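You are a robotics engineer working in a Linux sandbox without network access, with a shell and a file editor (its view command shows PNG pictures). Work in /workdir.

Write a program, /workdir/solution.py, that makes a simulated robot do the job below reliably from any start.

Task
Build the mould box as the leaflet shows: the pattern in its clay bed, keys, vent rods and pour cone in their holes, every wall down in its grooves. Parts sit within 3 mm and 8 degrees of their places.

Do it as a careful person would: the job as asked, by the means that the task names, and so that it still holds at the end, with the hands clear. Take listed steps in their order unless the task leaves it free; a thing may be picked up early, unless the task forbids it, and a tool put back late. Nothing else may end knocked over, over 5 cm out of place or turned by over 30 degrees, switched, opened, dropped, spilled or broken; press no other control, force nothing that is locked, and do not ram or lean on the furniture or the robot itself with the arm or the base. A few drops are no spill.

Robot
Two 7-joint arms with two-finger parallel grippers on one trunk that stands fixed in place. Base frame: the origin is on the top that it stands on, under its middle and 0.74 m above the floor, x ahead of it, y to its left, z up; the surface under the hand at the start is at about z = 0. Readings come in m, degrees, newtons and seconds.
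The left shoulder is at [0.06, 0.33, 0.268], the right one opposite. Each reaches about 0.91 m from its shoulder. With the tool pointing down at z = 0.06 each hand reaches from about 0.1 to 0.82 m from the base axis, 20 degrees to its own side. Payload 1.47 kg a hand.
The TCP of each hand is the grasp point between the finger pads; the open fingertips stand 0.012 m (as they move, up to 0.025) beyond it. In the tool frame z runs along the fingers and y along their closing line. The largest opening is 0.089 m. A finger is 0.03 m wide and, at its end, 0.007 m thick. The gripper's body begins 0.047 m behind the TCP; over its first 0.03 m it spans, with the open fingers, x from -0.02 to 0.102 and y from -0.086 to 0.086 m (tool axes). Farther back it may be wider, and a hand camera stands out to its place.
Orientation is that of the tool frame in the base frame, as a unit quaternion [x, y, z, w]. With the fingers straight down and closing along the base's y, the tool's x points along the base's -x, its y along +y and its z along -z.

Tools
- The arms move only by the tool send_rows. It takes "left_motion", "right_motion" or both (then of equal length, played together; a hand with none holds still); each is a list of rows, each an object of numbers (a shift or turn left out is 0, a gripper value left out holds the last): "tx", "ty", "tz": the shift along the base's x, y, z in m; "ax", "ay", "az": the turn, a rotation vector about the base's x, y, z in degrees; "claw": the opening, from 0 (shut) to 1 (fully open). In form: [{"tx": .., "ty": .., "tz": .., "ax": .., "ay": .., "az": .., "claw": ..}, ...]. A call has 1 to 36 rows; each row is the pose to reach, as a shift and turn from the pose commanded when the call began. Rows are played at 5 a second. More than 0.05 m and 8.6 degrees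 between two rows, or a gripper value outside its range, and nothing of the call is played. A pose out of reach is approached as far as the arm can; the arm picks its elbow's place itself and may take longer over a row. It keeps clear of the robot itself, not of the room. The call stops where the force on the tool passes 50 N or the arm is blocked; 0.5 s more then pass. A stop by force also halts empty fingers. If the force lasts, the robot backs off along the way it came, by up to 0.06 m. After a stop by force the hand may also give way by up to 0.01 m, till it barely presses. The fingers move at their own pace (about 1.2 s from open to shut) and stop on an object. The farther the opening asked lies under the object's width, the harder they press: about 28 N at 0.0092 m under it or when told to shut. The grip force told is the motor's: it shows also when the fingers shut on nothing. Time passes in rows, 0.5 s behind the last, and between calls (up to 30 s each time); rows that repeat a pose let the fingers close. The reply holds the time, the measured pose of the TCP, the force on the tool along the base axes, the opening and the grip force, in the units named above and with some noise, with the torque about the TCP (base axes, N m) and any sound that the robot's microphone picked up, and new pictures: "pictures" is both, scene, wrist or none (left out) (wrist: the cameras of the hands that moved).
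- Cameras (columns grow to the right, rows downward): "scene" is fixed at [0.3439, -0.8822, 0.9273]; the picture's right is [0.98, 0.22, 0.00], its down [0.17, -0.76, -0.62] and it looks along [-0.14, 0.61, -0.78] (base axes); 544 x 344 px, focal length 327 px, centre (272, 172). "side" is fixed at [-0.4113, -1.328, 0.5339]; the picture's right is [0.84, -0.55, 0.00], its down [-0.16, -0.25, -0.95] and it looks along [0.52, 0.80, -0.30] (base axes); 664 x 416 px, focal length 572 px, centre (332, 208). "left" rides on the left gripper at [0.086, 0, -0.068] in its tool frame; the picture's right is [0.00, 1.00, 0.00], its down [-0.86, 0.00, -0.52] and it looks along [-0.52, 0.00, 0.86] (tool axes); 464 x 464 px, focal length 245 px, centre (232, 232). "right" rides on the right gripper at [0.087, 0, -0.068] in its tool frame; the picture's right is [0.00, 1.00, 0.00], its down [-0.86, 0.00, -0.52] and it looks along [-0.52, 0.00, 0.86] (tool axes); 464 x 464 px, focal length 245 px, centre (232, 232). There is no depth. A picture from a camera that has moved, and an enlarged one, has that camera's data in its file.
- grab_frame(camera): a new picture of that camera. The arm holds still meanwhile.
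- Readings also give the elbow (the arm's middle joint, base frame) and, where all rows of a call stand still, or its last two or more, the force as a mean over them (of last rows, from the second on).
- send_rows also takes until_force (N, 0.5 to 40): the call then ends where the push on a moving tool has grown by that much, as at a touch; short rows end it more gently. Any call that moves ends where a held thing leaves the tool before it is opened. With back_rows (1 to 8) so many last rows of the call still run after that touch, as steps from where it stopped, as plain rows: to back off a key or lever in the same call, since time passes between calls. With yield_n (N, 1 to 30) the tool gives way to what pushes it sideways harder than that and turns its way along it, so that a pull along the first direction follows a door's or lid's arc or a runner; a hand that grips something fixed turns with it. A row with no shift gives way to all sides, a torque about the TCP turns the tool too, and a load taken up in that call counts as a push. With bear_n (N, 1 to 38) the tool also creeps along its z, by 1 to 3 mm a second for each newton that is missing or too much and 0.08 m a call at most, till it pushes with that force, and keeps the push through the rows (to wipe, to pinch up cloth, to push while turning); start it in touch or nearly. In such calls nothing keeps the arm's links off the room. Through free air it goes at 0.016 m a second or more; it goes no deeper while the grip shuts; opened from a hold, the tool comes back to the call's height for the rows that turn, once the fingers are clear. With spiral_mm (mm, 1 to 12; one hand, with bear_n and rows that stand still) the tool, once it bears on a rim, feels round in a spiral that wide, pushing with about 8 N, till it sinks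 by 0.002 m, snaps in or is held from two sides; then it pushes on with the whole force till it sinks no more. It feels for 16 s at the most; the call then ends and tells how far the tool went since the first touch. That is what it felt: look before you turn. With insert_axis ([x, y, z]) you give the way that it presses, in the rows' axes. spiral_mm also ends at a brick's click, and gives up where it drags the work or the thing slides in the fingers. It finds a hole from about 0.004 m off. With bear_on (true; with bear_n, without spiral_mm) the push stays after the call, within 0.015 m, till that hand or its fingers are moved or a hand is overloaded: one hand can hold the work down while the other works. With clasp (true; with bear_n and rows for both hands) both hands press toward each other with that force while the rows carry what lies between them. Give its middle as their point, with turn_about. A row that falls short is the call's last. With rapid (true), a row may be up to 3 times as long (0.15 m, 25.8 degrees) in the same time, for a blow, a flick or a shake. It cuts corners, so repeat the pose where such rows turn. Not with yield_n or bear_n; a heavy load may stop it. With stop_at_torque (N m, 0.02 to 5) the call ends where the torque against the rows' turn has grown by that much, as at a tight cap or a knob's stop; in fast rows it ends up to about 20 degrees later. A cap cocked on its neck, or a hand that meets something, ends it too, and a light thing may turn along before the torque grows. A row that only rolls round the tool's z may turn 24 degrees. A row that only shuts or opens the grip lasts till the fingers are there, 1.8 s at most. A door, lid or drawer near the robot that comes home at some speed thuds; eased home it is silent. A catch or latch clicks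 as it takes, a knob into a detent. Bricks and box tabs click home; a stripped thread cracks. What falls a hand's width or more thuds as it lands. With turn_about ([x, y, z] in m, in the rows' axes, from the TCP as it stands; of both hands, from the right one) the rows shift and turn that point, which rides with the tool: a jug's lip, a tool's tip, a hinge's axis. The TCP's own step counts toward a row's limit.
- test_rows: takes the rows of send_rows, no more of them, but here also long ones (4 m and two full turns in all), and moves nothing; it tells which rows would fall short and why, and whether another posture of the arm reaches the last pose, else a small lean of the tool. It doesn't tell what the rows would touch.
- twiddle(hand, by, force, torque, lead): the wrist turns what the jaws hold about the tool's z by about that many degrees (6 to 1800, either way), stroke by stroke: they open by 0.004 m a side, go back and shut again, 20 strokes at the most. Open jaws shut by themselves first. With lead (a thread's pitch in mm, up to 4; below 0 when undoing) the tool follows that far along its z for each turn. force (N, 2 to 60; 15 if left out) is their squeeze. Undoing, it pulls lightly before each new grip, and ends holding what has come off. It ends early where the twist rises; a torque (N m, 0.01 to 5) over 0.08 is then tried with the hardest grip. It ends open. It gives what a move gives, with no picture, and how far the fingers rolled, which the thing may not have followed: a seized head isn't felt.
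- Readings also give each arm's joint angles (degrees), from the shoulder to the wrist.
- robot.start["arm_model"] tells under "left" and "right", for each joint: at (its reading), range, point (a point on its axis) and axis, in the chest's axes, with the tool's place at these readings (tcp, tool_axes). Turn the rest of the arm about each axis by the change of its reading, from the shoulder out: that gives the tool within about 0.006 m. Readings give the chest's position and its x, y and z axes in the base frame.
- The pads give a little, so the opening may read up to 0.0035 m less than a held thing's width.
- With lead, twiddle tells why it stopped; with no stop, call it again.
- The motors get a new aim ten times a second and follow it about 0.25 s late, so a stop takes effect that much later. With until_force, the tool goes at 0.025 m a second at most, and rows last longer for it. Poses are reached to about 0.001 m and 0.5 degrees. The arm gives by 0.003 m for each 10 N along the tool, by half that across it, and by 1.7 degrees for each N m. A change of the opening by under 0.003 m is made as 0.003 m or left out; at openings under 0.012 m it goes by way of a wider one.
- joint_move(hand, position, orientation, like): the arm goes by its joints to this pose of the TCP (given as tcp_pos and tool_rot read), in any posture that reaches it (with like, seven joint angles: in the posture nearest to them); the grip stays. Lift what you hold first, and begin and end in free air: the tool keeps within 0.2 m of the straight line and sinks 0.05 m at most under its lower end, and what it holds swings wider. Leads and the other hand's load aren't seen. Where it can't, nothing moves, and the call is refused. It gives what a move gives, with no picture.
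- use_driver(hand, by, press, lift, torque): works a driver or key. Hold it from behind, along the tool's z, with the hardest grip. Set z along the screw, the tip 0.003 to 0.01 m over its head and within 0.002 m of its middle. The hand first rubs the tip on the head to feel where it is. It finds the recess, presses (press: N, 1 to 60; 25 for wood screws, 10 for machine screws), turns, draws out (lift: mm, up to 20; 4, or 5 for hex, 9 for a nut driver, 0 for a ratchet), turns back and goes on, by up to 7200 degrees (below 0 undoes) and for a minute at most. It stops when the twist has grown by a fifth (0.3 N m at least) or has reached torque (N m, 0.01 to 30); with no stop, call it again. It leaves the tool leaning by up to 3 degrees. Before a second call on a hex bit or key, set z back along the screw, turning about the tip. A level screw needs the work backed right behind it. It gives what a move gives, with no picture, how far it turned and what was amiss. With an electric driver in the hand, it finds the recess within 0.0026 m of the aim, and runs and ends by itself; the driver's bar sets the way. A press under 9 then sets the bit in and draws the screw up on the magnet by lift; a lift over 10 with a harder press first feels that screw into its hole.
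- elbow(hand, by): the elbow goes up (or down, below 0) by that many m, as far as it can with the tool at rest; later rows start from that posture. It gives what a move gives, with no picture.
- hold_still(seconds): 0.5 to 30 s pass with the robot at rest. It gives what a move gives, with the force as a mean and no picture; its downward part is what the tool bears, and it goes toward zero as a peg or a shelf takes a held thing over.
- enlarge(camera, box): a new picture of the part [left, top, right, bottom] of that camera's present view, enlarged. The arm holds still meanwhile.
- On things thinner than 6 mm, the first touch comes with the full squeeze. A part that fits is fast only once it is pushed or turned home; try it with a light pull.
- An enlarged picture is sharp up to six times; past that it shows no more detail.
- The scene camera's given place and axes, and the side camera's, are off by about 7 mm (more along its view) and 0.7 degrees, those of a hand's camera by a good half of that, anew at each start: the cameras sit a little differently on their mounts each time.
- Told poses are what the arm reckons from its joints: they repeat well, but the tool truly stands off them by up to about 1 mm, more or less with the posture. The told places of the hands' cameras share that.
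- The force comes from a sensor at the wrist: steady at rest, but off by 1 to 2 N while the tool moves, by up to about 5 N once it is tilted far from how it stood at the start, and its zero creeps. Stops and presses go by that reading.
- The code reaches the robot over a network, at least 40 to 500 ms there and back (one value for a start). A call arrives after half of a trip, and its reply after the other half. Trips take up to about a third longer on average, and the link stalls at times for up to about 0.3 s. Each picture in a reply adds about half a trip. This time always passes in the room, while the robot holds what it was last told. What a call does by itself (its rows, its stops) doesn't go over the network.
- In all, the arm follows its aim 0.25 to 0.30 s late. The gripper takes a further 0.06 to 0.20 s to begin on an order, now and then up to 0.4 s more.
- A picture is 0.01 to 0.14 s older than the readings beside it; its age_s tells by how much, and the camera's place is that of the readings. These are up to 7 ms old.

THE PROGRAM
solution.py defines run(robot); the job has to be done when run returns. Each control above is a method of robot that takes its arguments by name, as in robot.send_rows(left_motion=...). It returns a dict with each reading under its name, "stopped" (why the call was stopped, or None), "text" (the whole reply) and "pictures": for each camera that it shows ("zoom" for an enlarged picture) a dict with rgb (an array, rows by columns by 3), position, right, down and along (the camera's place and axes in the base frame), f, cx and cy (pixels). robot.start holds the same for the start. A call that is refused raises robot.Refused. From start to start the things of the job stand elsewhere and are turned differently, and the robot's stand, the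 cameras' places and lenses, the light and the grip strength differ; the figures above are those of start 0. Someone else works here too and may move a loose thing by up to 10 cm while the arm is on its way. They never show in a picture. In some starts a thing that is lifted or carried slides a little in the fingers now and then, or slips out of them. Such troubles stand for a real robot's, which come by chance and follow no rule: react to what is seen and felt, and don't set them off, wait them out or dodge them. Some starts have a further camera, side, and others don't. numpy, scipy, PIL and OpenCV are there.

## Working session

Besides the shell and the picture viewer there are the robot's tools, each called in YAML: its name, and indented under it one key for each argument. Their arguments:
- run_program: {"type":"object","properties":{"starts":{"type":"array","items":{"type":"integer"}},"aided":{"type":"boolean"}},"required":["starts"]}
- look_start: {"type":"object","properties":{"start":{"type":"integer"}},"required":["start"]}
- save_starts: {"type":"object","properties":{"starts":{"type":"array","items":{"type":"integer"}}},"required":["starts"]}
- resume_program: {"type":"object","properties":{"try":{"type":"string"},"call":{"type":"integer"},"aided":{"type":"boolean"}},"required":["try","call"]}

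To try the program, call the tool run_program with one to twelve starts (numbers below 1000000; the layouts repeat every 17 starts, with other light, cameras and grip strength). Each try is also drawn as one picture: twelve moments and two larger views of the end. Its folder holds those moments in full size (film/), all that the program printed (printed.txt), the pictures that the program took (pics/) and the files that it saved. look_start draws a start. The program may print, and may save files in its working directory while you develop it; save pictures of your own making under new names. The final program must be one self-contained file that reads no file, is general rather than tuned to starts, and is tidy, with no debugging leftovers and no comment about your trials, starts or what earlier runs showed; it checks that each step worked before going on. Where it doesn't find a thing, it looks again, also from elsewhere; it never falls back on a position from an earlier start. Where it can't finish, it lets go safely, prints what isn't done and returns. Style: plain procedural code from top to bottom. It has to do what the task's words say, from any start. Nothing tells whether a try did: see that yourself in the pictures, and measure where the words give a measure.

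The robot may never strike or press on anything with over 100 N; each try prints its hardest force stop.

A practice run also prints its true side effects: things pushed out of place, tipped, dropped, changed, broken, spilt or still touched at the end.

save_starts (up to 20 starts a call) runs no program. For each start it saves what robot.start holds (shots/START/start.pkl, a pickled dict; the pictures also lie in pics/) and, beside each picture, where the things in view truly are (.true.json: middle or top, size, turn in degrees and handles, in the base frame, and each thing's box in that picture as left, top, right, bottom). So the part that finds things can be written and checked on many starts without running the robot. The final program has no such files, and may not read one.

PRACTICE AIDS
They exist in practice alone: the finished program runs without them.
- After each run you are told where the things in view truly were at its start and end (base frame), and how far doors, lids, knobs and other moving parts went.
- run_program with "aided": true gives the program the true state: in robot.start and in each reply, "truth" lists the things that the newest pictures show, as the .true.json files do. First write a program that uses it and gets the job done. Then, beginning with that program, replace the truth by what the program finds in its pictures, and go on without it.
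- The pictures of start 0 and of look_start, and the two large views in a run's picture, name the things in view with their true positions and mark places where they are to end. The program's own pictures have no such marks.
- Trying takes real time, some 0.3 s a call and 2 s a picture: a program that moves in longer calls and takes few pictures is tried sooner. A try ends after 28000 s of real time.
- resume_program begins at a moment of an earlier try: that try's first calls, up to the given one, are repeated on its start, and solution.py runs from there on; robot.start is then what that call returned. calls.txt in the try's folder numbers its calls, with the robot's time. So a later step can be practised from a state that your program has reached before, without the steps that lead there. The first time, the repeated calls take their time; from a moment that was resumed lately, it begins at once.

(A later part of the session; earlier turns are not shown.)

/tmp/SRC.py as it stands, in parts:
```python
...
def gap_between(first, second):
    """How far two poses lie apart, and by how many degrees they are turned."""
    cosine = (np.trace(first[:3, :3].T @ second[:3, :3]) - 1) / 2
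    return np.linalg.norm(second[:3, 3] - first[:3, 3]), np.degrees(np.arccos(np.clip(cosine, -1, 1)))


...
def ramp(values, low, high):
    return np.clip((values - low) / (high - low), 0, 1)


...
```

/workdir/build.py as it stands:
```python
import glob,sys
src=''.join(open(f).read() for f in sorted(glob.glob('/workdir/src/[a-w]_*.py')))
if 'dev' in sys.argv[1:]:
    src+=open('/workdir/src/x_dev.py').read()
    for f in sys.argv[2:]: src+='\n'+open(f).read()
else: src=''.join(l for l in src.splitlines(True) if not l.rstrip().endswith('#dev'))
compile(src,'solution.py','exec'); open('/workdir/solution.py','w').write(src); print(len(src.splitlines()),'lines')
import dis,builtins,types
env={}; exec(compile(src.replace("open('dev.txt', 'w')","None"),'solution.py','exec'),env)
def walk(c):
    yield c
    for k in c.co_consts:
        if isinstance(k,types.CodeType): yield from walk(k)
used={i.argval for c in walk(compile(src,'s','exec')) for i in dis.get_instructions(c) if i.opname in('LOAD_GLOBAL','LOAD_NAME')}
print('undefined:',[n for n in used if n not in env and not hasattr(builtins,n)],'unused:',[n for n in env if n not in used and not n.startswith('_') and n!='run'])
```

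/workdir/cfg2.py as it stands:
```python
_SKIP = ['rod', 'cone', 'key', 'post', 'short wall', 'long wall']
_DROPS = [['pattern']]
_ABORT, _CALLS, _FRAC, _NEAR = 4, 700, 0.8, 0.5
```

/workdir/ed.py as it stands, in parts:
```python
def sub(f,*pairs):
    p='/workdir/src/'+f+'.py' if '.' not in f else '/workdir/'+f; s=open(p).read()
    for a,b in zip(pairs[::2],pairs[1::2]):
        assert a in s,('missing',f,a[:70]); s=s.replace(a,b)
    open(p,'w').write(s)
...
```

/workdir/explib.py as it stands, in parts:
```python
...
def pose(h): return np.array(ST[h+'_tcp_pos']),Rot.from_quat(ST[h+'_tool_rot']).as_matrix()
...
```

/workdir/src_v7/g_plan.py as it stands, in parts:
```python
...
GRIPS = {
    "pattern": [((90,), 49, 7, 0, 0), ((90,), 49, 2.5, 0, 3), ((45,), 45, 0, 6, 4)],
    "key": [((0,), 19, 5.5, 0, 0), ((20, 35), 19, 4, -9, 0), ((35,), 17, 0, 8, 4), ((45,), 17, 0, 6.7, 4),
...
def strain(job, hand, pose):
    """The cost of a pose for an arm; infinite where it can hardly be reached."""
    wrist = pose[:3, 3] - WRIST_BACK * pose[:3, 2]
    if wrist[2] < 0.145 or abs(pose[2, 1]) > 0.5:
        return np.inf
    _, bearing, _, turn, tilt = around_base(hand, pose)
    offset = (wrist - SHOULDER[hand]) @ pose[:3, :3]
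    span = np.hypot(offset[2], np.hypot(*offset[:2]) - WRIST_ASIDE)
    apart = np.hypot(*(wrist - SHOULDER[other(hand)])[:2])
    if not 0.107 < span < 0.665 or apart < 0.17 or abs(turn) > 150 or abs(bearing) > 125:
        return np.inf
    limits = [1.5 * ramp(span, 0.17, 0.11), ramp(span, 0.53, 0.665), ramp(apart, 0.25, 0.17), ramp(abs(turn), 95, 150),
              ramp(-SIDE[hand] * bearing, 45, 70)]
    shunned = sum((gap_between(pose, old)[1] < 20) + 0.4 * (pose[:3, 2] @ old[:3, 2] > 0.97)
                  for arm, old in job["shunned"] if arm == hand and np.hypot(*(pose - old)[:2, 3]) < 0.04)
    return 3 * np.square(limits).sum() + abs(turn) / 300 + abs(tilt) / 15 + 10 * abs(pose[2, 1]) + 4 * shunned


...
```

```bash
cd /workdir && cat src/h_job.py
```

```text
# ---------------------------------------------------------------- looking the table over

# Bearings and radii round an arm's base from which its hand surveys the table.
STATIONS = [(102, 0.34), (68, 0.37), (30, 0.37), (-10, 0.37), (-42, 0.37), (-68, 0.37), (-35, 0.55), (5, 0.53)]
# So many setbacks in a row, and a step is given up.
PATIENCE = 8


def begin(robot):
    """All that the program knows about the robot and the work."""
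    job = dict(
        robot=robot, now={}, working=None, load=None,
        mount={hand: np.eye(4) for hand in HANDS}, offset={hand: np.zeros(3) for hand in HANDS},
        cast={hand: np.zeros(2) for hand in HANDS}, calibrated=set(),
        surveys=0, board=None, things=[], fixtures=np.zeros((0, 3)),
        shunned=[], asked=[], foreseen={}, setbacks=collections.Counter())
    note(job, robot.start)
    job["aim"] = {hand: measured(job, hand) for hand in HANDS}
    job["bracket"] = {hand: inverse(told_pose(robot.grab_frame(camera=hand)["pictures"][hand])) @ job["aim"][hand]
                      for hand in HANDS}
    job["places"] = [dict(kind=kind, pose=pose_of(np.array(foot) * MM, turn), depth=depth * MM, filled=False)
                     for kind, foot, turn, depth in PLACES]
    return job


def open_count(job, kind):
    return sum(place["kind"] == kind and not place["filled"] for place in job["places"])


def pieces_of(parts):
    return [piece for kind, pose in parts for piece in placed_shape(kind, pose)]


def go_to_look(job, hand, poses):
    """Takes the open hand to the first of these poses that is free and in reach; returns whether there was one."""
    park(job, other(hand))
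    for pose in poses:
        if (clearance(job["fixtures"], pose, hand_boxes(FULL_OPENING)) > 0.01
                and in_reach(job, hand, route_to(job, hand, pose), FULL_OPENING)):
            travel(job, hand, pose, FULL_OPENING)
            return True
    return False


def look_from_stations(job, hand):
    """Shots of the whole table from high up; each survey takes them from other places."""
    turn, outward = (-90, -50, -120)[job["surveys"] % 3], (0, 0.04, -0.05)[job["surveys"] % 3]
    return [look(job, hand) for bearing, radius in STATIONS
            if go_to_look(job, hand, [station(hand, bearing, radius + outward, turn=turn), station(hand, bearing)])]


def look_around(job, hand, point, size=None, back=0.05):
    """Close shots of a point, each with the wrist turned differently; with a size, enlarged ones as well.

    The hand stands back from the point by so much, which makes the camera look at it more from the side.
    """
    offset, side, shots = point - SHOULDER[hand], SIDE[hand], []
    radius, bearing = np.clip(np.hypot(*offset[:2]), 0.25, 0.58), max(side * heading(offset), -58)
    for turn in (-110, 0, 110):
        poses = [station(hand, bearing, radius, height, turn, 0) for height in (0.2, 0.28)]
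        if go_to_look(job, hand, [shifted(pose, by * pose[:3, 0]) for pose in poses for by in (back, -0.04)]):
            shots.append(look(job, hand))
            if size:
                shots.append(look_closer(job, shots[-1], point + size * np.vstack([np.eye(3), -np.eye(3)])))
    return shots


def nearer_hand(point):
    return min(HANDS, key=lambda hand: abs(np.hypot(*(point - SHOULDER[hand])[:2]) - 0.35))


def board_features(job, shot, hidden=()):
    """What shows where the board is: its clay, its plate and its posts, as far as other parts leave them free."""
    parts = known_parts(job)
    usable = shot["free"] & ~covered(shot, pieces_of(parts + list(hidden)), 1.0)
    clay = [apply(job["board"], piece) for piece in BOARD_SHAPE[1:]]
    features = [(shot, usable, clay_edges, "green"),
                (shot, usable & ~covered(shot, clay, 1.0), outline_of(BOARD_SHAPE[:1]), "dark")]
    usable = shot["free"] & ~covered(shot, pieces_of([part for part in parts if part[0] in WALLS] + list(hidden)), 1.0)
    for place in job["places"]:
        if place["kind"] == "post" and place["filled"]:
            upper = apply(place["pose"], box((-12.9, 12.9), (-12.9, 12.9), (14, 88)))
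            features.append((shot, usable, outline_of([upper]), "orange"))
    return features


def locate_board(job, shots):
    """Finds the board from the green of its clay, or again where it was."""
    guesses, fits = board_guesses(shots), []
    if job["board"] is not None:
        guesses = [job["board"]] + [guess for guess in guesses if guess[:3, 0] @ job["board"][:3, 0] > 0]
    for guess in guesses:
        features = [feature for shot in best_views(shots, guess[:3, 3], 3, 0.08)
                    for feature in board_features(dict(job, board=guess), shot)]
        fits.append(fit_pose(features, guess, guess, level_spread(0.01, 5), 0.008))
    known = fits[0] if job["board"] is not None else None
    pose, score = max(fits, key=lambda fit: fit[1] + 0.1 * (fit is known), default=(None, 0))
    DEV('locate', scores=np.array([fit[1] for fit in fits]).round(2))  #dev
    if score < 0.35:
        raise Trouble("the board is not to be seen")
    job["board"] = pose


def check_board(job, shots, hidden=(), near=None):
    """Corrects the board's pose from close shots; with near, only from what lies around that point."""
    def around(outline):
        def part(shot, pose):
            points, normals = outline(shot, pose)
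            keep = np.linalg.norm((apply(pose, points) - near)[:, :2], axis=1) < 0.125
            return points[keep], normals[keep]

        return outline if near is None else part

    features = [(shot, usable, around(outline), colour) for view in shots
                for shot, usable, outline, colour in board_features(job, view, hidden)]
    pose, score = fit_pose(features, job["board"], job["board"], level_spread(0.001, 0.4), 0.003)
    DEV('board', shots=shots, before=job["board"], pose=pose, score=score, hidden=hidden, near=near)  #dev
    if score < 0.4:
        raise Trouble("the board is not where it was")
    job["board"] = pose


def with_grooves(shots, pose, trust=0.0):
    """A standing post's pose, turned so that its grooves lie where the shots show notches in its top.

    The pose as given is kept unless the notches are clearer by more than trust.
    """
    def tone(shot, side, points):
        return np.log(sample(shot["rgb"], project(shot, apply(side, [(x * MM, y * MM, 0.088) for x, y in points]))) + 8)

    def notch(shot, side):
        face = np.median(tone(shot, side, [(0, 0), (3, 0), (9, 8), (9, -8), (3, 5), (3, -5)]), axis=0)
        return np.linalg.norm(tone(shot, side, itertools.product((8, 9.5, 11), (-1.8, 0, 1.8))) - face, axis=1).mean()

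    sides, shots = turned(pose, (0, 90, 180, 270)), best_views(shots, apply(pose, [0, 0, 0.088]), 3, 0.013) or shots
    notches = [np.median([notch(shot, side) for shot in shots]) for side in sides]
    DEV('notches', values=np.round(notches, 2).astype(float))  #dev
    return sides[(np.minimum(notches, np.roll(notches, -1)) + (trust, 0, 0, 0)).argmax()]


def seen_in(job, shots, place):
    """The pose of the part that the shots show in a place; None if there is none. What is unclear is as believed."""
    kind, seat, believed = place["kind"], seat_of(job, place), place["filled"]
    others = pieces_of(part for part in known_parts(job, place) if kind not in WALLS or part[0] != "post")
    lowest = CLAY_TOP + (-0.001 if kind == "pattern" else 0.004)
    others = [np.maximum(piece, (-np.inf, -np.inf, lowest)) for piece in others]
    shots = [dict(shot, free=shot["free"] & ~covered(shot, others, 1.0)) for shot in shots]
    outline = higher_than(lowest, part_outline(kind))
    if sum(sample(shot["free"], project(shot, apply(seat, outline(shot, seat)[0]))).mean() for shot in shots) < 0.3:
        DEV('unseen', kind=kind)  #dev
        return seat if believed else None
    coloured = overlap(shots, kind, shifted(seat, UP * 0.5 * place["depth"] * (kind == "post")))
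    if not believed and coloured < 0.08:
        return None
    features = [(shot, shot["free"], outline, PARTS[kind]["colour"]) for shot in shots]
    lifts, pivot = np.arange(0, place["depth"] + 0.002, 0.004), pose_of(middle(kind, seat))
    lifted = fit_height(features, seat, pivot, lifts, margin=0.3 if believed else 0.1)
    seated = fit_pose(features, seat, pivot, [0.0005, 0.0003, 0.0003, 0.2, 0.2, 0.2], 0.002)
    pose, score = lifted if lifted[1] > seated[1] + 0.05 * believed else seated
    DEV('inspect', shots=shots if len(shots) == 1 else [], kind=kind, before=seat, pose=pose, score=score, coloured=coloured)  #dev
    if score < (0.5 if believed else 0.6):
        return seat if believed and (score > 0.35 or coloured > 0.3) else None
    return with_grooves(shots, pose, 0.3 * believed) if kind == "post" and open_count(job, "short wall") == 2 else pose


def sits_right(job, place, pose, slack=0.003):
    seat = seat_of(job, place)
    return pose is not None and pose[2, 3] - seat[2, 3] < slack and is_near(pose, seat, 2 * slack, 6)


def inspect(job, shots, places):
    """Sees whether these places hold their parts. A part that stands proud of its place counts as a loose one."""
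    for place in places:
        pose = seen_in(job, shots, place)
        place["filled"] = sits_right(job, place, pose, 0.005 if place["filled"] else 0.003)
        if pose is not None and not place["filled"]:
            plumb = min(turned(seat_of(job, place), (0, 90, 180, 270)), key=lambda side: gap_between(side, pose)[1])
            plumb[:3, 3] = pose[:3, 3]
            job["things"].append(dict(kind=place["kind"], pose=plumb, studied=True))
            DEV('proud', kind=place["kind"])  #dev


def take_stock(job, shots, allowed):
    """Adds the parts that are not accounted for to the loose things, as far as the shots show them in allowed space."""
    searches = [(kind, find_coloured) for kind in PARTS if kind not in WALLS]
    searches += [(kind, find) for find in (find_standing, find_fallen) for kind in WALLS[::-1]]
    before = len(job["things"])
    for kind, find in searches:
        missing = open_count(job, kind) - sum(thing["kind"] == kind for thing in job["things"])
        if missing <= 0:
            continue
        known = [part for part in known_parts(job) if PARTS[part[0]]["colour"] == PARTS[kind]["colour"]]
        fresh = [dict(shot, counts=~covered(shot, pieces_of(known), 0.01 * shot["f"])) for shot in shots]
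        taken = [footprint(*part) for part in known if find is find_standing and is_upright(part[1])]
        for pose in find(fresh, kind, missing, allowed & ~np.any(taken, axis=0)):
            seated = [place for place in job["places"] if place["kind"] == kind and not place["filled"]
                      and sits_right(job, place, with_grooves(shots, pose) if kind == "post"
                                     else nearest_alike(kind, pose, seat_of(job, place)))]
            if seated:
                seated[0]["filled"] = True
            else:
                job["things"].append(dict(kind=kind, pose=pose, studied=False))
    return job["things"][before:]


def survey(job):
    """Looks the whole table over: the board, what is built in, what lies about, and what is in the way."""
    for hand in sorted(HANDS, key=lambda hand: -SIDE[hand] * measured(job, hand)[1, 3]):
        park(job, hand)
    job["things"] = []
    job["surveys"] += 1
    far = {hand: look_from_stations(job, hand) for hand in HANDS}
    if not all(far.values()):
        raise Trouble("a hand can't look at the table")
    for hand in set(HANDS) - job["calibrated"]:
        job["cast"][hand][:] = table_cast(far[hand])
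    locate_board(job, far["left"] + far["right"])
    close = []
    for hand in HANDS[::-1]:
        own = look_around(job, hand, job["board"][:3, 3], back=0.05 if hand in job["calibrated"] else -0.04)
        if hand not in job["calibrated"]:
            score = calibrate(job, hand, far[hand], own) if len(own) > 1 else 0.0
            DEV('calibrated', hand=hand, score=score, views=len(own), mount=np.r_[job["mount"][hand][:3, 3] / MM, turn_of(job["mount"][hand])].round(1))  #dev
            if score < 0.6:
                raise Trouble("the board does not look as expected")
            job["calibrated"].add(hand)
        close += own
    shots = far["left"] + far["right"] + close
    DEV('stations', shots=shots, board=job["board"])  #dev
    check_board(job, close)
    inspect(job, close, job["places"])
    job["heights"] = find_fixtures(shots, job["board"])
    job["fixtures"] = fixture_points(job["heights"])
    take_stock(job, shots, job["heights"] < 0.03)
    DEV('survey')  #dev


def study(job, thing):
    """Looks at a part from close by and from several sides, and notes what is truly there."""
    point, length = middle(thing["kind"], thing["pose"]), np.ptp(surface_of(thing["kind"]), axis=0).max()
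    job["things"] = [another for another in job["things"] if another is not thing]
    shots = look_around(job, nearer_hand(point), point, length / 2 + 0.03)
    near = np.linalg.norm(GRID - point[:2], axis=2) < length / 2 + 0.12
    found = take_stock(job, shots, near & (job["heights"] < 0.03)) if shots else []
    DEV('study', shots=shots, kind=thing["kind"], before=thing["pose"], found=found)  #dev
    if not found:
        raise Trouble(f"the {thing['kind']} is not where it was")
    for new in found:
        new["studied"] = np.linalg.norm(middle(new["kind"], new["pose"]) - point) < 0.03


# ---------------------------------------------------------------- picking a part up

def check_thing(job, hand, thing):
    """Looks at a part from where the hand is and corrects its pose; returns whether it is as expected."""
    kind = thing["kind"]
    shot = look_closer(job, look(job, hand), np.vstack(placed_shape(kind, thing["pose"])))
    turning = 0 if kind in ROUND and is_plumb(thing["pose"]) else 10
    along = long_axis(kind, thing["pose"]) * (1, 1, 0)
    slides = (0, -0.005, 0.005, -0.01, 0.01) if np.linalg.norm(along) > 0.5 else (0,)
    fits = [fit_part([shot], kind, shifted(thing["pose"], along * slide), level_spread(0.006, turning), 0.006)
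            for slide in slides]
    pose, score = max(fits, key=lambda fit: fit[1] - 2 * gap_between(fit[0], thing["pose"])[0])
    DEV('check', shots=[shot], kind=kind, before=thing["pose"], pose=pose, score=score)  #dev
    if score < (0.4 if thing["studied"] else 0.62):
        return False
    thing["pose"] = with_grooves([shot], pose) if kind == "post" and is_upright(pose) else pose
    return True


def nearest_alike(kind, pose, like):
    """Of the poses that a part can't be told apart in, the one nearest to like."""
    if kind in ROUND and is_plumb(pose):
        return shifted(like, pose[:3, 3] - like[:3, 3])
    return min(alike_poses(kind, pose), key=lambda alike: gap_between(alike, like)[1])


def is_as_supplied(thing):
    """Whether a part stands as it was laid out, rather than as it has fallen."""
    kind, pose = thing["kind"], thing["pose"]
    height, slope = PARTS[kind]["rests"][0]
< truncated lines 284-312 >
...ob, hand, straight(job["aim"][hand], shifted(pick["tool"], -0.004 * UP), 0.02)):
                    return plan
                job["shunned"].append((hand, pick["tool"]))
        elif thing["studied"]:
            raise Trouble(f"the {kind} is not where it was")
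        else:
            study(job, thing)
    raise Trouble(f"the {kind} does not keep still")


def least_opening(kind, width):
    """The fingers read more than this as long as they hold a part that was gripped at that width."""
    return min(width, PARTS[kind]["width"]) - 0.0035


def is_holding(job):
    load = job["load"]
    return load is not None and opening_of(job, load["hand"]) > least_opening(load["kind"], load["width"])


def take_hold(job, hand, kind, pick):
    """Brings the fingers round a part by feel and shuts them. For a thin one they go down to what it lies on."""
    thin = pick["width"] < 0.01 and lowest_tip(pick["tool"], pick["width"]) < lowest_point(kind, pick["pose"]) + 0.003
    met = feel(job, hand, shifted(pick["tool"], -0.005 * UP), 3, 0.001) if thin else feel(job, hand, pick["tool"], 5)
    DEV('reached', thin=thin, met=met, height=height_over(job, hand, pick["tool"]))  #dev
    if met and height_over(job, hand, pick["tool"]) > 0.004:
        job["shunned"].append((hand, pick["tool"]))
        raise Trouble(f"the fingers met something beside the {kind}")
    set_opening(job, hand, 0.0)
    off, width = inverse(measured(job, hand)) @ pick["tool"], opening_of(job, hand)
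    DEV('gripped', hand=hand, change=off)  #dev
    if not least_opening(kind, pick["width"]) < width < pick["width"] + 0.003:
        set_opening(job, hand, pick["opening"])
        job["shunned"].append((hand, pick["tool"]))
        raise Trouble(f"the fingers missed the {kind}")
    held = pose_of(off[:3, 3] * (1, 0, 1), turn_of(off) * (0, 1, 0)) @ inverse(pick["tool"]) @ pick["pose"]
    job["load"] = dict(hand=hand, kind=kind, held=held, width=width, origin=[])


def pick_up(job, plan):
    hand, kind, pick = plan["hand"], plan["thing"]["kind"], plan["pick"]
    move(job, hand, shifted(hover_over(kind, pick), UP * (0.008 - HOVER)))
    take_hold(job, hand, kind, pick)
    job["load"]["origin"] = [dict(place=None, pose=pick["pose"], depth=0.025, cost=-10.0)]
    job["things"] = [thing for thing in job["things"] if thing is not plan["thing"]]
    rise(job, hand, *((0.08, 0.02) if kind in WALLS else (0.03, 0.01)))


# ---------------------------------------------------------------- putting a part in its place

# Shifts along and across a wall (mm) and turns (degrees) that are tried when it meets the top of a post.
NUDGES = [(0, 0, 0), (0, 1.2, 0), (0, -1.2, 0), (0, 0, 0.8), (0, 0, -0.8),
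          (1.5, 0, 0), (-1.5, 0, 0), (0, 2.4, 0), (0, -2.4, 0)]
# Parts that swing between the pads at a light push.
SWINGING = ("pattern",) + WALLS


def load_as_thing(job):
    return dict(kind=job["load"]["kind"], pose=measured(job, job["load"]["hand"]) @ job["load"]["held"])


def fit_load(shot, kind, pose, pivot):
    """The pose of a held part that may have slid down or swung about the pivot between the pads; how well it fits."""
    faces = [UP] * (kind in WALLS) + [shot["tool"][:3, 0]] * (kind not in ROUND)
    features = [(shot, all_of(shot), outline, PARTS[kind]["colour"])
                for outline in [outline_of(PARTS[kind]["shape"])] + [face_of(kind, direction) for direction in faces]]
    swings = range(-16, 17, 4) if kind in SWINGING or not is_plumb(pose) else (0,)
    return fit_height(features, pose, pivot, -np.arange(0, 0.03, 0.004), swings)


def check_load(job):
    """Looks at the part in the hand, which may have slid or swung, and corrects its pose there; returns the shot."""
    load = job["load"]
    if not is_holding(job):
        raise Trouble(f"the {load['kind']} slipped out of the fingers")
    kind, shot = load["kind"], look(job, load["hand"])
    tool, pose = shot["tool"], shot["tool"] @ load["held"]
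    close = look_closer(job, shot, np.vstack(pieces_of([(kind, pose), (kind, shifted(pose, -0.02 * UP))])))
    pivot = pose_of(apply(tool, [0, 0, 0.015]), (0, 0, heading(tool[:3, 1]) + 90))
    found, score = fit_load(close, kind, pose, pivot)
    DEV('held', shots=[close], kind=kind, before=pose, pose=found, score=score, pivot=pivot)  #dev
    if score > 0.4:
        load["held"] = inverse(tool) @ found
    return shot


def carry_over(job, target):
    """Carries the held part over a target and looks at both; returns the tool's pose that puts it there."""
    load = job["load"]
    hand, kind = load["hand"], load["kind"]
    travel(job, hand, shifted(target["pose"] @ inverse(load["held"]), UP * (target["depth"] + HOVER)))
    shot = check_load(job)
    if target["place"]:
        seat = inverse(job["board"]) @ target["pose"]
        check_board(job, [shot], [(kind, shot["tool"] @ load["held"])], middle(kind, target["pose"]))
        target["pose"] = job["board"] @ seat
    home = target["pose"] @ inverse(load["held"])
    move(job, hand, shifted(home, UP * (target["depth"] + 0.01)))
    return home


def let_go(job, play=0.006):
    hand, job["load"] = job["load"]["hand"], None
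    set_opening(job, hand, opening_of(job, hand) + play)
    rise(job, hand, 0.06, 0.02)


def put_down(job, target):
    """Sets the held part on the table, or back where it came from."""
    hand, kind, home = job["load"]["hand"], job["load"]["kind"], carry_over(job, target)
    feel(job, hand, shifted(home, -0.015 * UP), 4, 0.002)
    DEV('down', kind=kind, short=height_over(job, hand, home))  #dev
    let_go(job, 0.01)
    job["things"].append(dict(kind=kind, pose=target["pose"], studied=False))


def enter_bed(job, hand, target, home):
    """Dips the pattern's base into the bed, clear of the bed's end, and then brings it up against that end."""
    along = target["pose"][:3, 2]
    for clear in (0.0025, 0.005, 0.0):
        move(job, hand, shifted(home, UP * (target["depth"] + 0.004) + along * clear))
        if not feel(job, hand, shifted(home, UP * 0.0135 + along * clear), 2, 0.001):
            met = feel(job, hand, shifted(home, UP * 0.0135 - along * 0.005), 2, 0.0005)
            DEV('bed', clear=clear, met=met, along=float((measured(job, hand) - home)[:3, 3] @ along))  #dev
            return shifted(home, (measured(job, hand) - home)[:3, 3] * (1, 1, 0)) if met else None
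    return None


def level_wall(job, hand, target, home):
    """Presses a wall's foot on the tops of its posts, beside the grooves; returns how high the hand then stands.

    This sets a wall level that has swung in the fingers by less than the camera can tell.
    """
    beside = shifted(home, 0.0075 * unit((job["board"] - target["pose"])[:3, 3] * (1, 1, 0)) + UP * target["depth"])
    move(job, hand, shifted(beside, 0.01 * UP))
    met = feel(job, hand, shifted(beside, -0.022 * UP), 18, 0.001)
    height = height_over(job, hand, beside) if met else 0.0
    DEV('level', met=met, height=height, force=np.array(job["now"][hand + "_ft_force"]))  #dev
    move(job, hand, shifted(beside, UP * (height + 0.004)))
    return height


def enter_grooves(job, hand, target, home):
    """Dips a wall's ends into their grooves with a light touch, a little aside each time that one meets a post."""
    home = shifted(home, UP * level_wall(job, hand, target, home))
    for along, across, turn in NUDGES:
        tool = target["pose"] @ pose_of((along * MM, across * MM, 0), (0, 0, turn)) @ inverse(target["pose"]) @ home
        move(job, hand, shifted(tool, UP * (target["depth"] + 0.004)))
        if not feel(job, hand, shifted(tool, UP * (target["depth"] - 0.006)), 2, 0.001):
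            return tool
        DEV('nudge', short=height_over(job, hand, home))  #dev
    return None


def lower_in(job, target):
    """Lowers the held part into its place by feel; returns how far it stays short of where it can be let go."""
    hand, kind, home = job["load"]["hand"], job["load"]["kind"], carry_over(job, target)
    if kind in SWINGING:
        home = (enter_grooves if kind in WALLS else enter_bed)(job, hand, target, home)
    if home is None:
        return np.inf
    gap = release_gap(target, home, job["load"]["width"])
    met = feel(job, hand, shifted(home, UP * (gap or -0.006)), *((2.5, 0.001) if kind == "pattern" else (8,)))
    DEV('put', hand=hand, kind=kind, home=home, gap=gap)  #dev
    if kind == "pattern" and met and height_over(job, hand, home) > 0.003:
        return np.inf
    if kind not in SWINGING and height_over(job, hand, home) > gap + 0.002:
        send(job, hand, [job["aim"][hand]] * 10, bear_n=12, spiral_mm=3, insert_axis=[0, 0, -1])
        DEV('spiral', hand=hand, kind=kind, home=home, gap=gap)  #dev
    return height_over(job, hand, home) - gap


def put_in(job, target):
    """Puts the held part in its place, lets go and sees that it sits right."""
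    hand, kind, place = job["load"]["hand"], job["load"]["kind"], target["place"]
    for _ in range(3):
        short = lower_in(job, target)
        if short < min(place["depth"] - 0.008, 0.012):
            break
        DEV('again')  #dev
    else:
        job["shunned"].append((hand, target["tool"]))
        raise Trouble(f"the {kind} does not go in")
    let_go(job)
    place["filled"] = short < 0.002
    if not (place["filled"] and sits_right(job, place, seen_in(job, [look(job, hand)], place))):
        job["setbacks"][kind] += 0.5
        inspect(job, look_around(job, hand, middle(kind, target["pose"])), [place])
        DEV('doubt', filled=place["filled"])  #dev
        if sum(thing["kind"] == kind for thing in job["things"]) < open_count(job, kind):
            raise Trouble(f"the {kind} is not in its place")
    if place["filled"]:
        job["setbacks"][kind] = 0


def hand_over(job, meeting):
    """Passes a wall that is held by its edges to the other hand, and returns the target to take it to.

    Each hand leans by 45 degrees toward its own side, so that they stand at right angles to each other.
    """
    giver, kind = job["load"]["hand"], job["load"]["kind"]
    taker = other(giver)
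    aside = {hand: tool_pose(MEETING + (0, 0.2 * SIDE[hand], 0.04), 0) for hand in HANDS}
    travel(job, giver, meeting["tool"])
    check_load(job)
    move(job, giver, pose_of(MEETING, (-45 * SIDE[giver], 0, 0)) @ shifted(meeting["tool"], -MEETING))
    wall = max(alike_poses(kind, load_as_thing(job)["pose"]), key=lambda pose: pose[0, 0] + pose[2, 2])
    along = -np.sign((inverse(wall) @ measured(job, giver))[0, 3]) * TAKEN_AT
    pick = dict(pose=wall, width=0.006, opening=0.026, tool=wall @ tool_pose((along, 0, 0.049 + fingertip(0.006)), 0))
    go_over(job, taker, aside[taker], pick["opening"])
    move(job, taker, pick["tool"] @ pose_of((0, 0, -0.06)))
    move(job, taker, pick["tool"] @ pose_of((0, 0, -0.03)))
    take_hold(job, taker, kind, pick)
    set_opening(job, giver, FULL_OPENING)
    move(job, giver, job["aim"][giver] @ pose_of((0, 0, -0.06)), step=0.02)
    move(job, giver, shifted(meeting["tool"], (aside[giver] - meeting["tool"])[:3, 3]))
    move(job, taker, aside[taker])
    park(job, giver)
    thing = load_as_thing(job)
    target = choose_put(job, open_seats(job, thing)) or choose_put(job, free_spots(job, thing))
    DEV('handed', found=target is not None)  #dev
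    if target is None:
        raise Trouble(f"there is nowhere to take the {kind}")
    return target


# ---------------------------------------------------------------- the job

def transfer(job, kind):
    """Takes one part of this kind to its place, or to where it can be gripped better."""
    plan = approach(job, kind)
    pick_up(job, plan)
    target = hand_over(job, plan["put"]) if plan["put"].get("meeting") else plan["put"]
    if target["place"]:
        put_in(job, target)
    else:
        job["setbacks"][kind] += 0.5
        put_down(job, target)
        job["shunned"].append((job["working"], target["tool"]))


def troubles_of(robot):
    """What ends a step: a check that fails, a call that is refused, or a picture that no outline can be fitted to."""
    return Trouble, robot.Refused, ValueError, IndexError, cv2.error


def clear_hands(job):
    """After a step has failed: puts what is still held back or on a free spot, else down below; lifts the hands."""
    troubles = troubles_of(job["robot"])
    if is_holding(job):
        with contextlib.suppress(*troubles):
            thing = load_as_thing(job)
            spots = free_spots(job, thing) + free_spots(job, thing, roughly=True)
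            target = choose_put(job, job["load"]["origin"] + spots)
            if target:
                put_down(job, target)
    if is_holding(job):
        hand = job["load"]["hand"]
        with contextlib.suppress(*troubles):
            feel(job, hand, shifted(job["aim"][hand], -job["aim"][hand][2, 3] * UP), 5)
        with contextlib.suppress(*troubles):
            let_go(job)
    job["load"] = None
    for hand in HANDS:
        with contextlib.suppress(*troubles):
            rise(job, hand, max(0.0, 0.2 - measured(job, hand)[2, 3]), 0.025)


def next_kind(job):
    """The first kind in the leaflet's order that is still wanted, or None. Walls need all the posts.

    A kind that keeps failing waits for the others, which may be in its way.
    """
    wanted = [kind for kind in PARTS if open_count(job, kind) and job["setbacks"][kind] < PATIENCE
              and not (kind in WALLS and open_count(job, "post"))]
    return min(wanted, key=lambda kind: (kind in WALLS, job["setbacks"][kind] >= PATIENCE / 2), default=None)


def check_work(job):
    """Looks the box over from several sides, and sees that each part still sits right."""
    centre = job["board"][:3, 3]
    shots = look_around(job, job["working"], centre)
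    check_board(job, shots)
    inspect(job, shots, job["places"])
    DEV('final', shots=shots)  #dev
    if next_kind(job):
        raise Trouble(f"a {next_kind(job)} does not sit right")


def run(robot):
    job = begin(robot)
    DEV('begin', job=job)  #dev
    step = "survey"
    while step and job["setbacks"][step] < PATIENCE and job["setbacks"]["all"] < 3 * PATIENCE:
        try:
            if step == "survey":
                survey(job)
            elif step == "check":
                check_work(job)
            else:
                transfer(job, step)
            step = next_kind(job) or ("check" if step in PARTS else None)
        except troubles_of(robot) as trouble:
            print(f"{step}: {trouble}; looking again")
            DEV('trouble', text=f"{step}: {trouble}" + ('' if isinstance(trouble, Trouble) else traceback.format_exc()))  #dev
            job["setbacks"].update((step, "all"))
            clear_hands(job)
            step = "survey"
    for hand in HANDS:
        with contextlib.suppress(*troubles_of(robot)):
            park(job, hand)
    left = [f"{open_count(job, kind)} x {kind}" for kind in PARTS if open_count(job, kind)]
    print("Not in place: " + ", ".join(left) if left else "The mould box is built.")
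```

```bash
cd /workdir && sed -n 275,320p src/h_job.py; cat src/c_motion.py; cat lg.sh ed.py
```

```text
    if kind in ROUND and is_plumb(pose):
        return shifted(like, pose[:3, 3] - like[:3, 3])
    return min(alike_poses(kind, pose), key=lambda alike: gap_between(alike, like)[1])


def is_as_supplied(thing):
    """Whether a part stands as it was laid out, rather than as it has fallen."""
    kind, pose = thing["kind"], thing["pose"]
    height, slope = PARTS[kind]["rests"][0]
    return (abs(apply(pose, [0, 0, PARTS[kind]["bulk"]])[2] - height * MM) < 0.001
            and abs(pose[2, 2] - np.cos(np.radians(slope))) < 0.001)


def next_plan(job, kind):
    """A plan for a part of this kind; those nearest to the board go first."""
    for thing in [thing for thing in job["things"] if thing["kind"] == kind]:
        if not is_as_supplied(thing) and not thing["studied"]:
            study(job, thing)
    things, centre = [thing for thing in job["things"] if thing["kind"] == kind], job["board"][:2, 3]
    for thing in sorted(things, key=lambda thing: np.linalg.norm(middle(kind, thing["pose"])[:2] - centre)):
        plan = plan_for(job, thing)
        if plan:
            return plan
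    raise Trouble(f"there is no way to grip the {kind}" if things else f"the {kind} is not to be seen")


def approach(job, kind):
    """Brings a hand over a part of this kind, sees it there, and returns the plan for it."""
    for _ in range(10):
        plan = next_plan(job, kind)
        hand, thing, pick = plan["hand"], plan["thing"], plan["pick"]
        DEV('plan', kind=kind, plan=plan)  #dev
        travel(job, hand, hover_over(kind, pick), pick["opening"])
        if check_thing(job, hand, thing):
            pose = nearest_alike(kind, thing["pose"], pick["pose"])
            if is_near(pose, pick["pose"], 0.003, 5):
                pick.update(pose=pose, tool=pose @ inverse(pick["pose"]) @ pick["tool"])
                if in_reach(job, hand, straight(job["aim"][hand], shifted(pick["tool"], -0.004 * UP), 0.02)):
                    return plan
                job["shunned"].append((hand, pick["tool"]))
        elif thing["studied"]:
            raise Trouble(f"the {kind} is not where it was")
        else:
            study(job, thing)
    raise Trouble(f"the {kind} does not keep still")



# ---------------------------------------------------------------- moving the arms

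# The TCP travels at least so high, where all that it may hold clears all that stands on the table.
CRUISE = 0.22
# Greatest radii and least heights of a way round the arm's base, tried in turn till one clears the tall fixtures.
DETOURS = [(0.7, CRUISE), (0.5, CRUISE), (0.6, 0.26), (0.45, 0.26), (0.5, 0.3), (0.45, 0.34), (0.4, 0.38)]


class Trouble(Exception):
    """A step did not work."""


def note(job, reply):
    """Keeps the newest readings of both arms."""
    job["now"].update({name: value for name, value in reply.items() if name.startswith(HANDS)})
    return reply


def measured(job, hand):
    """The tool's true pose, which stands off the told one by the hand's offset."""
    pose = pose_of(job["now"][hand + "_tcp_pos"])
    pose[:3, :3] = Rotation.from_quat(job["now"][hand + "_tool_rot"]).as_matrix()
    return pose @ pose_of(job["offset"][hand])


def told_position(job, hand, pose):
    return apply(pose, -job["offset"][hand])


def opening_of(job, hand):
    return job["now"][hand + "_gripper_width"]


def motion_for(job, hand, poses, opening=None):
    """The argument of a call that takes the hand from its aim through these poses."""
    start = job["aim"][hand]
    claw = {} if opening is None else {"claw": float(np.clip(opening / FULL_OPENING, 0, 1))}
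    steps = [np.r_[told_position(job, hand, pose) - told_position(job, hand, start), turn_of(pose @ inverse(start))]
             for pose in poses]
    rows = [dict(zip(("tx", "ty", "tz", "ax", "ay", "az"), step.tolist()), **claw) for step in steps]
    return {hand + "_motion": rows}


def straight(start, goal, step=0.04):
    shift, turn = gap_between(start, goal)
    count = int(max(shift / step, turn / 7.5)) + 1
    return [blend(start, goal, part) for part in np.arange(1, count + 1) / count]


def send(job, hand, poses, opening=None, **options):
    """Moves the tool through these poses in one call; returns why it stopped, or None.

    Rows count from the pose last commanded. That is kept as the hand's aim, and held close to the readings.
    """
    stopped = note(job, job["robot"].send_rows(**motion_for(job, hand, poses, opening), **options))["stopped"]
    arrived = not stopped and "bear_n" not in options and is_near(measured(job, hand), poses[-1], 0.002, 1.5)
    job["aim"][hand] = blend(poses[-1], measured(job, hand), 0.2 if arrived else 1.0)
    return stopped


def follow(job, hand, poses, opening=None, slack=0.006, **options):
    """Moves the tool through these poses in free air and checks that it got there."""
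    for part in np.array_split(np.arange(len(poses)), len(poses) // 30 + 1):
        way = straight(job["aim"][hand], poses[part[0]]) + [poses[index] for index in part[1:]]
        stopped = send(job, hand, way, opening, **options)
        if stopped:
            raise Trouble(f"the {hand} arm was {stopped}")
        if not is_near(measured(job, hand), way[-1], slack, 500 * slack):
            job["shunned"].append((hand, poses[-1]))
            raise Trouble(f"the {hand} arm fell short")


def move(job, hand, goal, opening=None, step=0.04):
    follow(job, hand, straight(job["aim"][hand], goal, step), opening)


def rise(job, hand, by, step=0.04):
    move(job, hand, shifted(job["aim"][hand], UP * by), step=step)


def feel(job, hand, goal, force, step=0.003):
    """Moves slowly toward goal till the tool meets that force; returns whether it did."""
    start = job["aim"][hand]
    stopped = send(job, hand, straight(start, goal, max(step, gap_between(start, goal)[0] / 34)), until_force=force)
    if not stopped and not is_near(measured(job, hand), goal, 0.004, 3):
        job["shunned"].append((hand, goal))
        raise Trouble(f"the {hand} arm fell short")
    return bool(stopped)


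def height_over(job, hand, pose):
    return measured(job, hand)[2, 3] - pose[2, 3]


def set_opening(job, hand, opening):
    send(job, hand, [job["aim"][hand]] * 3, opening)


def around_base(hand, pose):
    """A pose as seen from the arm's base: radius, bearing, height, the hand's turn from the bearing, its tilt."""
    offset = pose[:3, 3] - SHOULDER[hand]
    yaw = heading(pose[:3, 1]) + 90.0
    lean = pose[0, 2] * np.cos(np.radians(yaw)) + pose[1, 2] * np.sin(np.radians(yaw))
    return np.array([np.hypot(*offset[:2]), heading(offset), pose[2, 3], wrap(yaw - heading(offset)),
                     np.degrees(np.arctan2(lean, -pose[2, 2]))])


def from_base(hand, radius, bearing, height, turn, tilt):
    position = apply(pose_of((*SHOULDER[hand][:2], height), (0, 0, bearing)), [radius, 0, 0])
    return tool_pose(position, bearing + turn, tilt)


def sweep(hand, *places):
    """Poses from place to place round the arm's base; the wrist never winds past its seam."""
    poses = []
    for first, last in zip(places, places[1:]):
        change = last - first
        length = np.linalg.norm([change[0], change[2], np.radians(change[1]) * max(first[0], last[0])])
        count = int(np.ceil(max(length / 0.045, np.hypot(change[1] + change[3], change[4]) / 8) - 0.02))
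        poses += [from_base(hand, *(first + change * (step + 1) / count)) for step in range(count)]
    return poses


def clearance(points, pose, boxes, enough=0.012):
    """The distance from the boxes of a hand in this pose to the nearest point, up to enough."""
    local = apply(inverse(pose), points)
    corners = np.vstack(boxes)
    local = local[((local > corners.min(0) - enough) & (local < corners.max(0) + enough)).all(1)]
    gaps = [np.maximum(np.maximum(piece.min(0) - local, local - piece.max(0)), 0) for piece in boxes]
    return min(np.sqrt((gap ** 2).sum(1).min(initial=enough ** 2)) for gap in gaps)


def stops_to(job, hand, goal):
    """Places round the arm's base: those from the hand up to a height that clears all, and those down to goal."""
    start, wound = job["aim"][hand], SIDE[hand] * job["now"][hand + "_joint angles"][6]
    ends = [around_base(hand, start), around_base(hand, goal)]
    ends[0][3] = wound + wrap(ends[0][3] - wound)
    if is_near(shifted(start, UP * (goal - start)[2, 3]), goal, 0.02, 15) and abs(ends[1][3] - ends[0][3]) < 90:
        return ends[:1], ends
    tall, boxes = job["fixtures"][job["fixtures"][:, 2] > 0.1], hand_boxes(0.05) + [LOAD_BOX]
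    over = [np.r_[end[:2], max(end[2], CRUISE), end[3:]] for end in ends]
    for furthest, height in DETOURS:
        tops = [np.r_[np.clip(end[0], 0.2, furthest), end[1], max(end[2], height), end[3:]] for end in ends]
        if all(clearance(tall, pose, boxes) > 0.004 for pose in sweep(hand, *tops)[:-1]):
            break
    return [ends[0], over[0], tops[0]], [tops[1], over[1], ends[1]]


def route_to(job, hand, goal):
    """Poses up from where the hand is, across over everything and down to goal."""
    up, down = stops_to(job, hand, goal)
    return sweep(hand, *up, *down)[:-1] + [goal]


def swing(job, hand, place):
    """Takes the hand to a nearby place round its base by the joints, in the posture with the elbow up."""
    pose = from_base(hand, *place)
    radius, bearing = around_base(hand, shifted(pose, -WRIST_BACK * pose[:3, 2]))[:2]
    shoulder, elbow, roll = 190 * (radius - 0.46), 110 - 200 * (radius - 0.45), place[1] + place[3] - bearing
    like = [-SIDE[hand] * bearing, shoulder, 0, elbow, 0, 80, SIDE[hand] * roll]
    stopped = note(job, job["robot"].joint_move(
        hand=hand, position=told_position(job, hand, pose).tolist(),
        orientation=Rotation.from_matrix(pose[:3, :3]).as_quat().tolist(), like=np.array(like).tolist()))["stopped"]
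    job["aim"][hand] = measured(job, hand) if stopped else pose
    if stopped:
        raise Trouble(f"the {hand} arm was {stopped}")


def go_over(job, hand, goal, opening=None):
    """Takes the hand up, across over everything and down to goal; down among the things it goes by feel."""
    up, down = stops_to(job, hand, goal)
    if sweep(hand, *up):
        follow(job, hand, sweep(hand, *up), opening, slack=0.04)
    count = int(np.ceil(np.max(np.abs(down[0] - up[-1]) / (0.3, 65, 0.3, 360, 90)) - 0.002))
    places = np.linspace(up[-1], down[0], count + 1)
    for before, place in zip(places, places[1:]):
        try:
            swing(job, hand, place)
        except job["robot"].Refused:
            DEV('swing refused', hand=hand, place=place)  #dev
            follow(job, hand, sweep(hand, before, place) + [from_base(hand, *place)])
    poses = sweep(hand, *down)[:-1] + [goal]
    poses += [goal] * (len(poses) < 3 and opening is not None) * 2
    follow(job, hand, poses, opening, **({"until_force": 12} if goal[2, 3] < CRUISE - 0.03 else {}))


def in_reach(job, hand, poses, opening=None):
    """Asks the robot whether the arm can follow these poses from where it is."""
    chosen = [poses[i] for i in np.unique(np.linspace(0, len(poses) - 1, 36).round().astype(int))]
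    try:
        reply = job["robot"].test_rows(**motion_for(job, hand, chosen, opening))
    except job["robot"].Refused:
        DEV('test refused', n=len(poses))  #dev
        return False
    if "fall short" in reply["text"]: DEV('test', hand=hand, end=around_base(hand, poses[-1]), rows=len(chosen), why=reply["text"][reply["text"].find('('):][:70].replace('\n', ' '))  #dev
    return "fall short" not in reply["text"]


def station(hand, bearing, radius=0.37, height=0.38, turn=-90, tilt=15):
    """A high pose from which a hand looks at the table; bearing and turn count toward the arm's own side."""
    return from_base(hand, radius, bearing * SIDE[hand], height, turn * SIDE[hand], tilt)


def park(job, hand):
    rest = station(hand, 70, 0.44, 0.36, tilt=0)
    if not is_near(measured(job, hand), rest, 0.02, 180):
        go_over(job, hand, rest)


def other(hand):
    return HANDS[1 - HANDS.index(hand)]


def travel(job, hand, goal, opening=None):
    """Takes the hand to goal over the top of everything, with the other arm out of the way."""
    park(job, other(hand))
    go_over(job, hand, goal, opening)
    job["working"] = hand
#!/bin/bash
# usage: lg.sh run from to
grep -v -E "notches|locate|stations|\] board|calibrated|\] wall|\] test|final|\] bed|\] level" runs/$1/dev.txt | awk -v a=$2 -v b=$3 '{if(match($0,/^\[[0-9]+/)) n=substr($0,2,RLENGTH-1)+0; if(n>=a&&n<=b) print}' | grep -v -E "inspect.* q 0\.0" | sed -E "s/ cpu [0-9]+//; s/'(text|kind|short)': //g; s/; the commanded pose is now the measured one//; s/\.0([],])/\1/g; s/, /,/g" | cut -c1-${4:-170}
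def sub(f,*pairs):
    p='/workdir/src/'+f+'.py' if '.' not in f else '/workdir/'+f; s=open(p).read()
    for a,b in zip(pairs[::2],pairs[1::2]):
        assert a in s,('missing',f,a[:70]); s=s.replace(a,b)
    open(p,'w').write(s)
def between(f,start,end,new):
    p='/workdir/src/'+f+'.py'; s=open(p).read(); a=s.index(start); b=len(s) if end is None else s.index(end,a+1)
    open(p,'w').write(s[:a]+new+s[b:])
```

```bash
cd /workdir && ls runs | tail -30; bash lg.sh 034_start154 0 400 170 | tail -60
```

```text
029_start216
029_start217
029_start218
029_start219
030_start206
030_start212
031_start140
031_start141
031_start212
032_start220
032_start221
032_start222
032_start223
032_start224
032_start225
032_start226
032_start227
032_start228
032_start229
033_start225
034_start150
034_start151
034_start152
034_start153
034_start154
034_start155
034_start156
034_start158
034_start159
034_start160
[107 t152] survey 16 filled 0
   odd key [0.313,-0.392,0.007] axis [0.94,-0.35,0] true-est [-0.7,-0.6,-0.4] tilt 90
[113 t191] plan pattern right cost 3.8 [0.34,2.34,0.04,66.74,0] -> [0.42,45.22,0.07,46.59,-0]  w 40+12
[118 t201] check [0.5,-0.4,0] [0,0,-0.2] q 0.98 true-est [-1.1,-0.1,0] tilt 90
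[121 t207] reached {'thin': False,'met': False,'height': -0.0006}
[122 t209] gripped 0.0401 27.2 [-0,-0.2,-0.3] [0.1,-0.1,-0]
   DROPPED pattern -22.615680565798435 0 [ 0.4   -0.316  0.09 ]
[126 t214] trouble {'pattern: dropped (dev)'}
[231 t354] survey 16 filled 0
   odd pattern [0.407,-0.302,0.029] axis [-0.34,-0.93,0.14] true-est [-0.8,-0.2,-0.2] tilt 82
   odd key [0.313,-0.393,0.007] axis [0.94,-0.33,0] true-est [-0.6,-0.3,-0.4] tilt 90
[253 t412] study pattern ['pattern [0.407,-0.302,0.029] axis [-0.34,-0.93,0.14] true-est [-1,-0.3,0] tilt 82']
[258 t412] plan pattern right cost 8.0 [0.35,6.47,0.04,-116.8,8.29] -> [0.42,45.22,0.07,-133.42,0]  w 40+12
[263 t427] check [-0.1,-0.1,0] [0,0,0] q 0.99 true-est [-1,-0.2,0] tilt 82
[266 t433] reached {'thin': False,'met': True,'height': 0.0074}
[266 t433] trouble {'pattern: the fingers met something beside the pattern'}
[371 t575] survey 16 filled 0
   odd pattern [0.407,-0.302,0.029] axis [-0.35,-0.93,0.14] true-est [-0.7,-0.3,0.1] tilt 82
   odd key [0.313,-0.393,0.007] axis [0.93,-0.36,0] true-est [-0.7,-0.4,-0.4] tilt 90
[393 t634] study pattern ['pattern [0.407,-0.302,0.029] axis [-0.34,-0.93,0.14] true-est [-1,-0.3,0.1] tilt 82']
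```

```bash
cd /workdir && grep -n "def ramp" -A4 src/*.py && cp -r src src_v8 && cat > p25.py <<'E'
from ed import *
sub('g_plan',
 '"pattern": [((90,), 49, 7, 0, 0), ((90,), 49, 2.5, 0, 3), ((45,), 45, 0, 6, 4)],',
 '"pattern": [((90,), 49, 7, 0, 0), ((90,), 49, 2.5, 0, 3), ((90,), 20, 7, 0, 3), ((45,), 45, 0, 6, 4)],',
 '''    shunned = sum((gap_between(pose, old)[1] < 20) + 0.4 * (pose[:3, 2] @ old[:3, 2] > 0.97)
                  for arm, old in job["shunned"] if arm == hand and np.hypot(*(pose - old)[:2, 3]) < 0.04)
''','''    shunned = sum(((gap_between(pose, old)[1] < 20) + 0.4 * (pose[:3, 2] @ old[:3, 2] > 0.97))
                  * ramp(np.hypot(*(pose - old)[:2, 3]), 0.04, 0.01) for arm, old in job["shunned"] if arm == hand)
''')
E
python3 p25.py && python3 build.py dev drop2.py cfg2.py
```

```text
src/d_vision.py:77:def ramp(values, low, high):
src/d_vision.py-78-    return np.clip((values - low) / (high - low), 0, 1)
src/d_vision.py-79-
src/d_vision.py-80-
src/d_vision.py-81-def likeness(shot, colour):
2133 lines
undefined: [] unused: []
```

```bash
cd /workdir && cat > p26.py <<'E'
from ed import *
sub('g_plan',
'''    shunned = sum(((gap_between(pose, old)[1] < 20) + 0.4 * (pose[:3, 2] @ old[:3, 2] > 0.97))
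                  * ramp(np.hypot(*(pose - old)[:2, 3]), 0.04, 0.01) for arm, old in job["shunned"] if arm == hand)
''','''    tried = [(old, np.hypot(*(pose - old)[:2, 3])) for arm, old in job["shunned"] if arm == hand]
    shunned = sum(((gap_between(pose, old)[1] < 20) + 0.4 * (pose[:3, 2] @ old[:3, 2] > 0.97)) * ramp(off, 0.04, 0.01)
                  for old, off in tried if off < 0.04)
''',
'''"""The cost of a pose for an arm; infinite where it can hardly be reached."""''',
'''"""The cost of a pose for an arm: high near one that has failed, infinite where it can hardly be reached."""''')
E
python3 p26.py && python3 build.py dev drop2.py cfg2.py
```

```text
2134 lines
undefined: [] unused: []
```

run_program:
  starts: [154]
  aided: true

```text
start 154: the program ran to its end; ended at 499 s after 302 calls; force stops 0; side effects: none; picture: runs/035_start154/film.png
truly, at the start (base frame, m): moulding board middle [0.356, -0.043, 0.026], turned -88.0 degrees; small bottle pattern middle [0.395, -0.326, 0.028], turned 165.0 degrees; mould key middle [0.312, -0.393, 0.007], turned -111.0 degrees; mould key middle [0.427, -0.472, 0.015], turned -70.0 degrees; mould key middle [0.379, -0.204, 0.015], turned -146.0 degrees; mould key middle [0.149, -0.136, 0.015], turned 155.0 degrees; vent rod middle [0.291, -0.295, 0.036], turned -103.0 degrees; vent rod middle [0.281, -0.339, 0.036], turned -103.0 degrees; pour cone middle [0.346, -0.443, 0.029], turned -175.0 degrees; corner post middle [0.514, 0.248, 0.044], turned 0.0 degrees; corner post middle [0.225, 0.008, 0.044], turned 93.0 degrees; corner post middle [0.354, 0.397, 0.044], turned -159.0 degrees; corner post middle [0.571, 0.332, 0.044], turned 93.0 degrees; short box wall middle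 [0.187, 0.232, 0.042], turned -68.0 degrees; short box wall middle [0.222, 0.246, 0.042], turned -68.0 degrees; long box wall middle [0.257, 0.261, 0.042], turned -68.0 degrees
truly, at the end (base frame, m): moulding board middle [0.356, -0.043, 0.026], turned -88.0 degrees; small bottle pattern middle [0.356, -0.042, 0.051], turned -178.0 degrees; mould key middle [0.312, -0.393, 0.007], turned -111.0 degrees; mould key middle [0.427, -0.472, 0.015], turned -70.0 degrees; mould key middle [0.379, -0.204, 0.015], turned -146.0 degrees; mould key middle [0.149, -0.136, 0.015], turned 155.0 degrees; vent rod middle [0.291, -0.295, 0.036], turned -103.0 degrees; vent rod middle [0.281, -0.339, 0.036], turned -103.0 degrees; pour cone middle [0.346, -0.443, 0.029], turned -175.0 degrees; corner post middle [0.514, 0.248, 0.044], turned 0.0 degrees; corner post middle [0.225, 0.008, 0.044], turned 93.0 degrees; corner post middle [0.354, 0.397, 0.044], turned -159.0 degrees; corner post middle [0.571, 0.332, 0.044], turned 93.0 degrees; short box wall middle [0.187, 0.232, 0.042], turned -68.0 degrees; short box wall middle [0.222, 0.246, 0.042], turned -68.0 degrees; long box wall middle [0.257, 0.261, 0.042], turned -68.0 degrees
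pattern: dropped (dev); looking again
Not in place: 4 x key, 2 x rod, 1 x cone, 4 x post, 2 x short wall, 2 x long wall
calls 302 t 499 cpu 108 {'trouble': 1, 'study pattern': 1}
```

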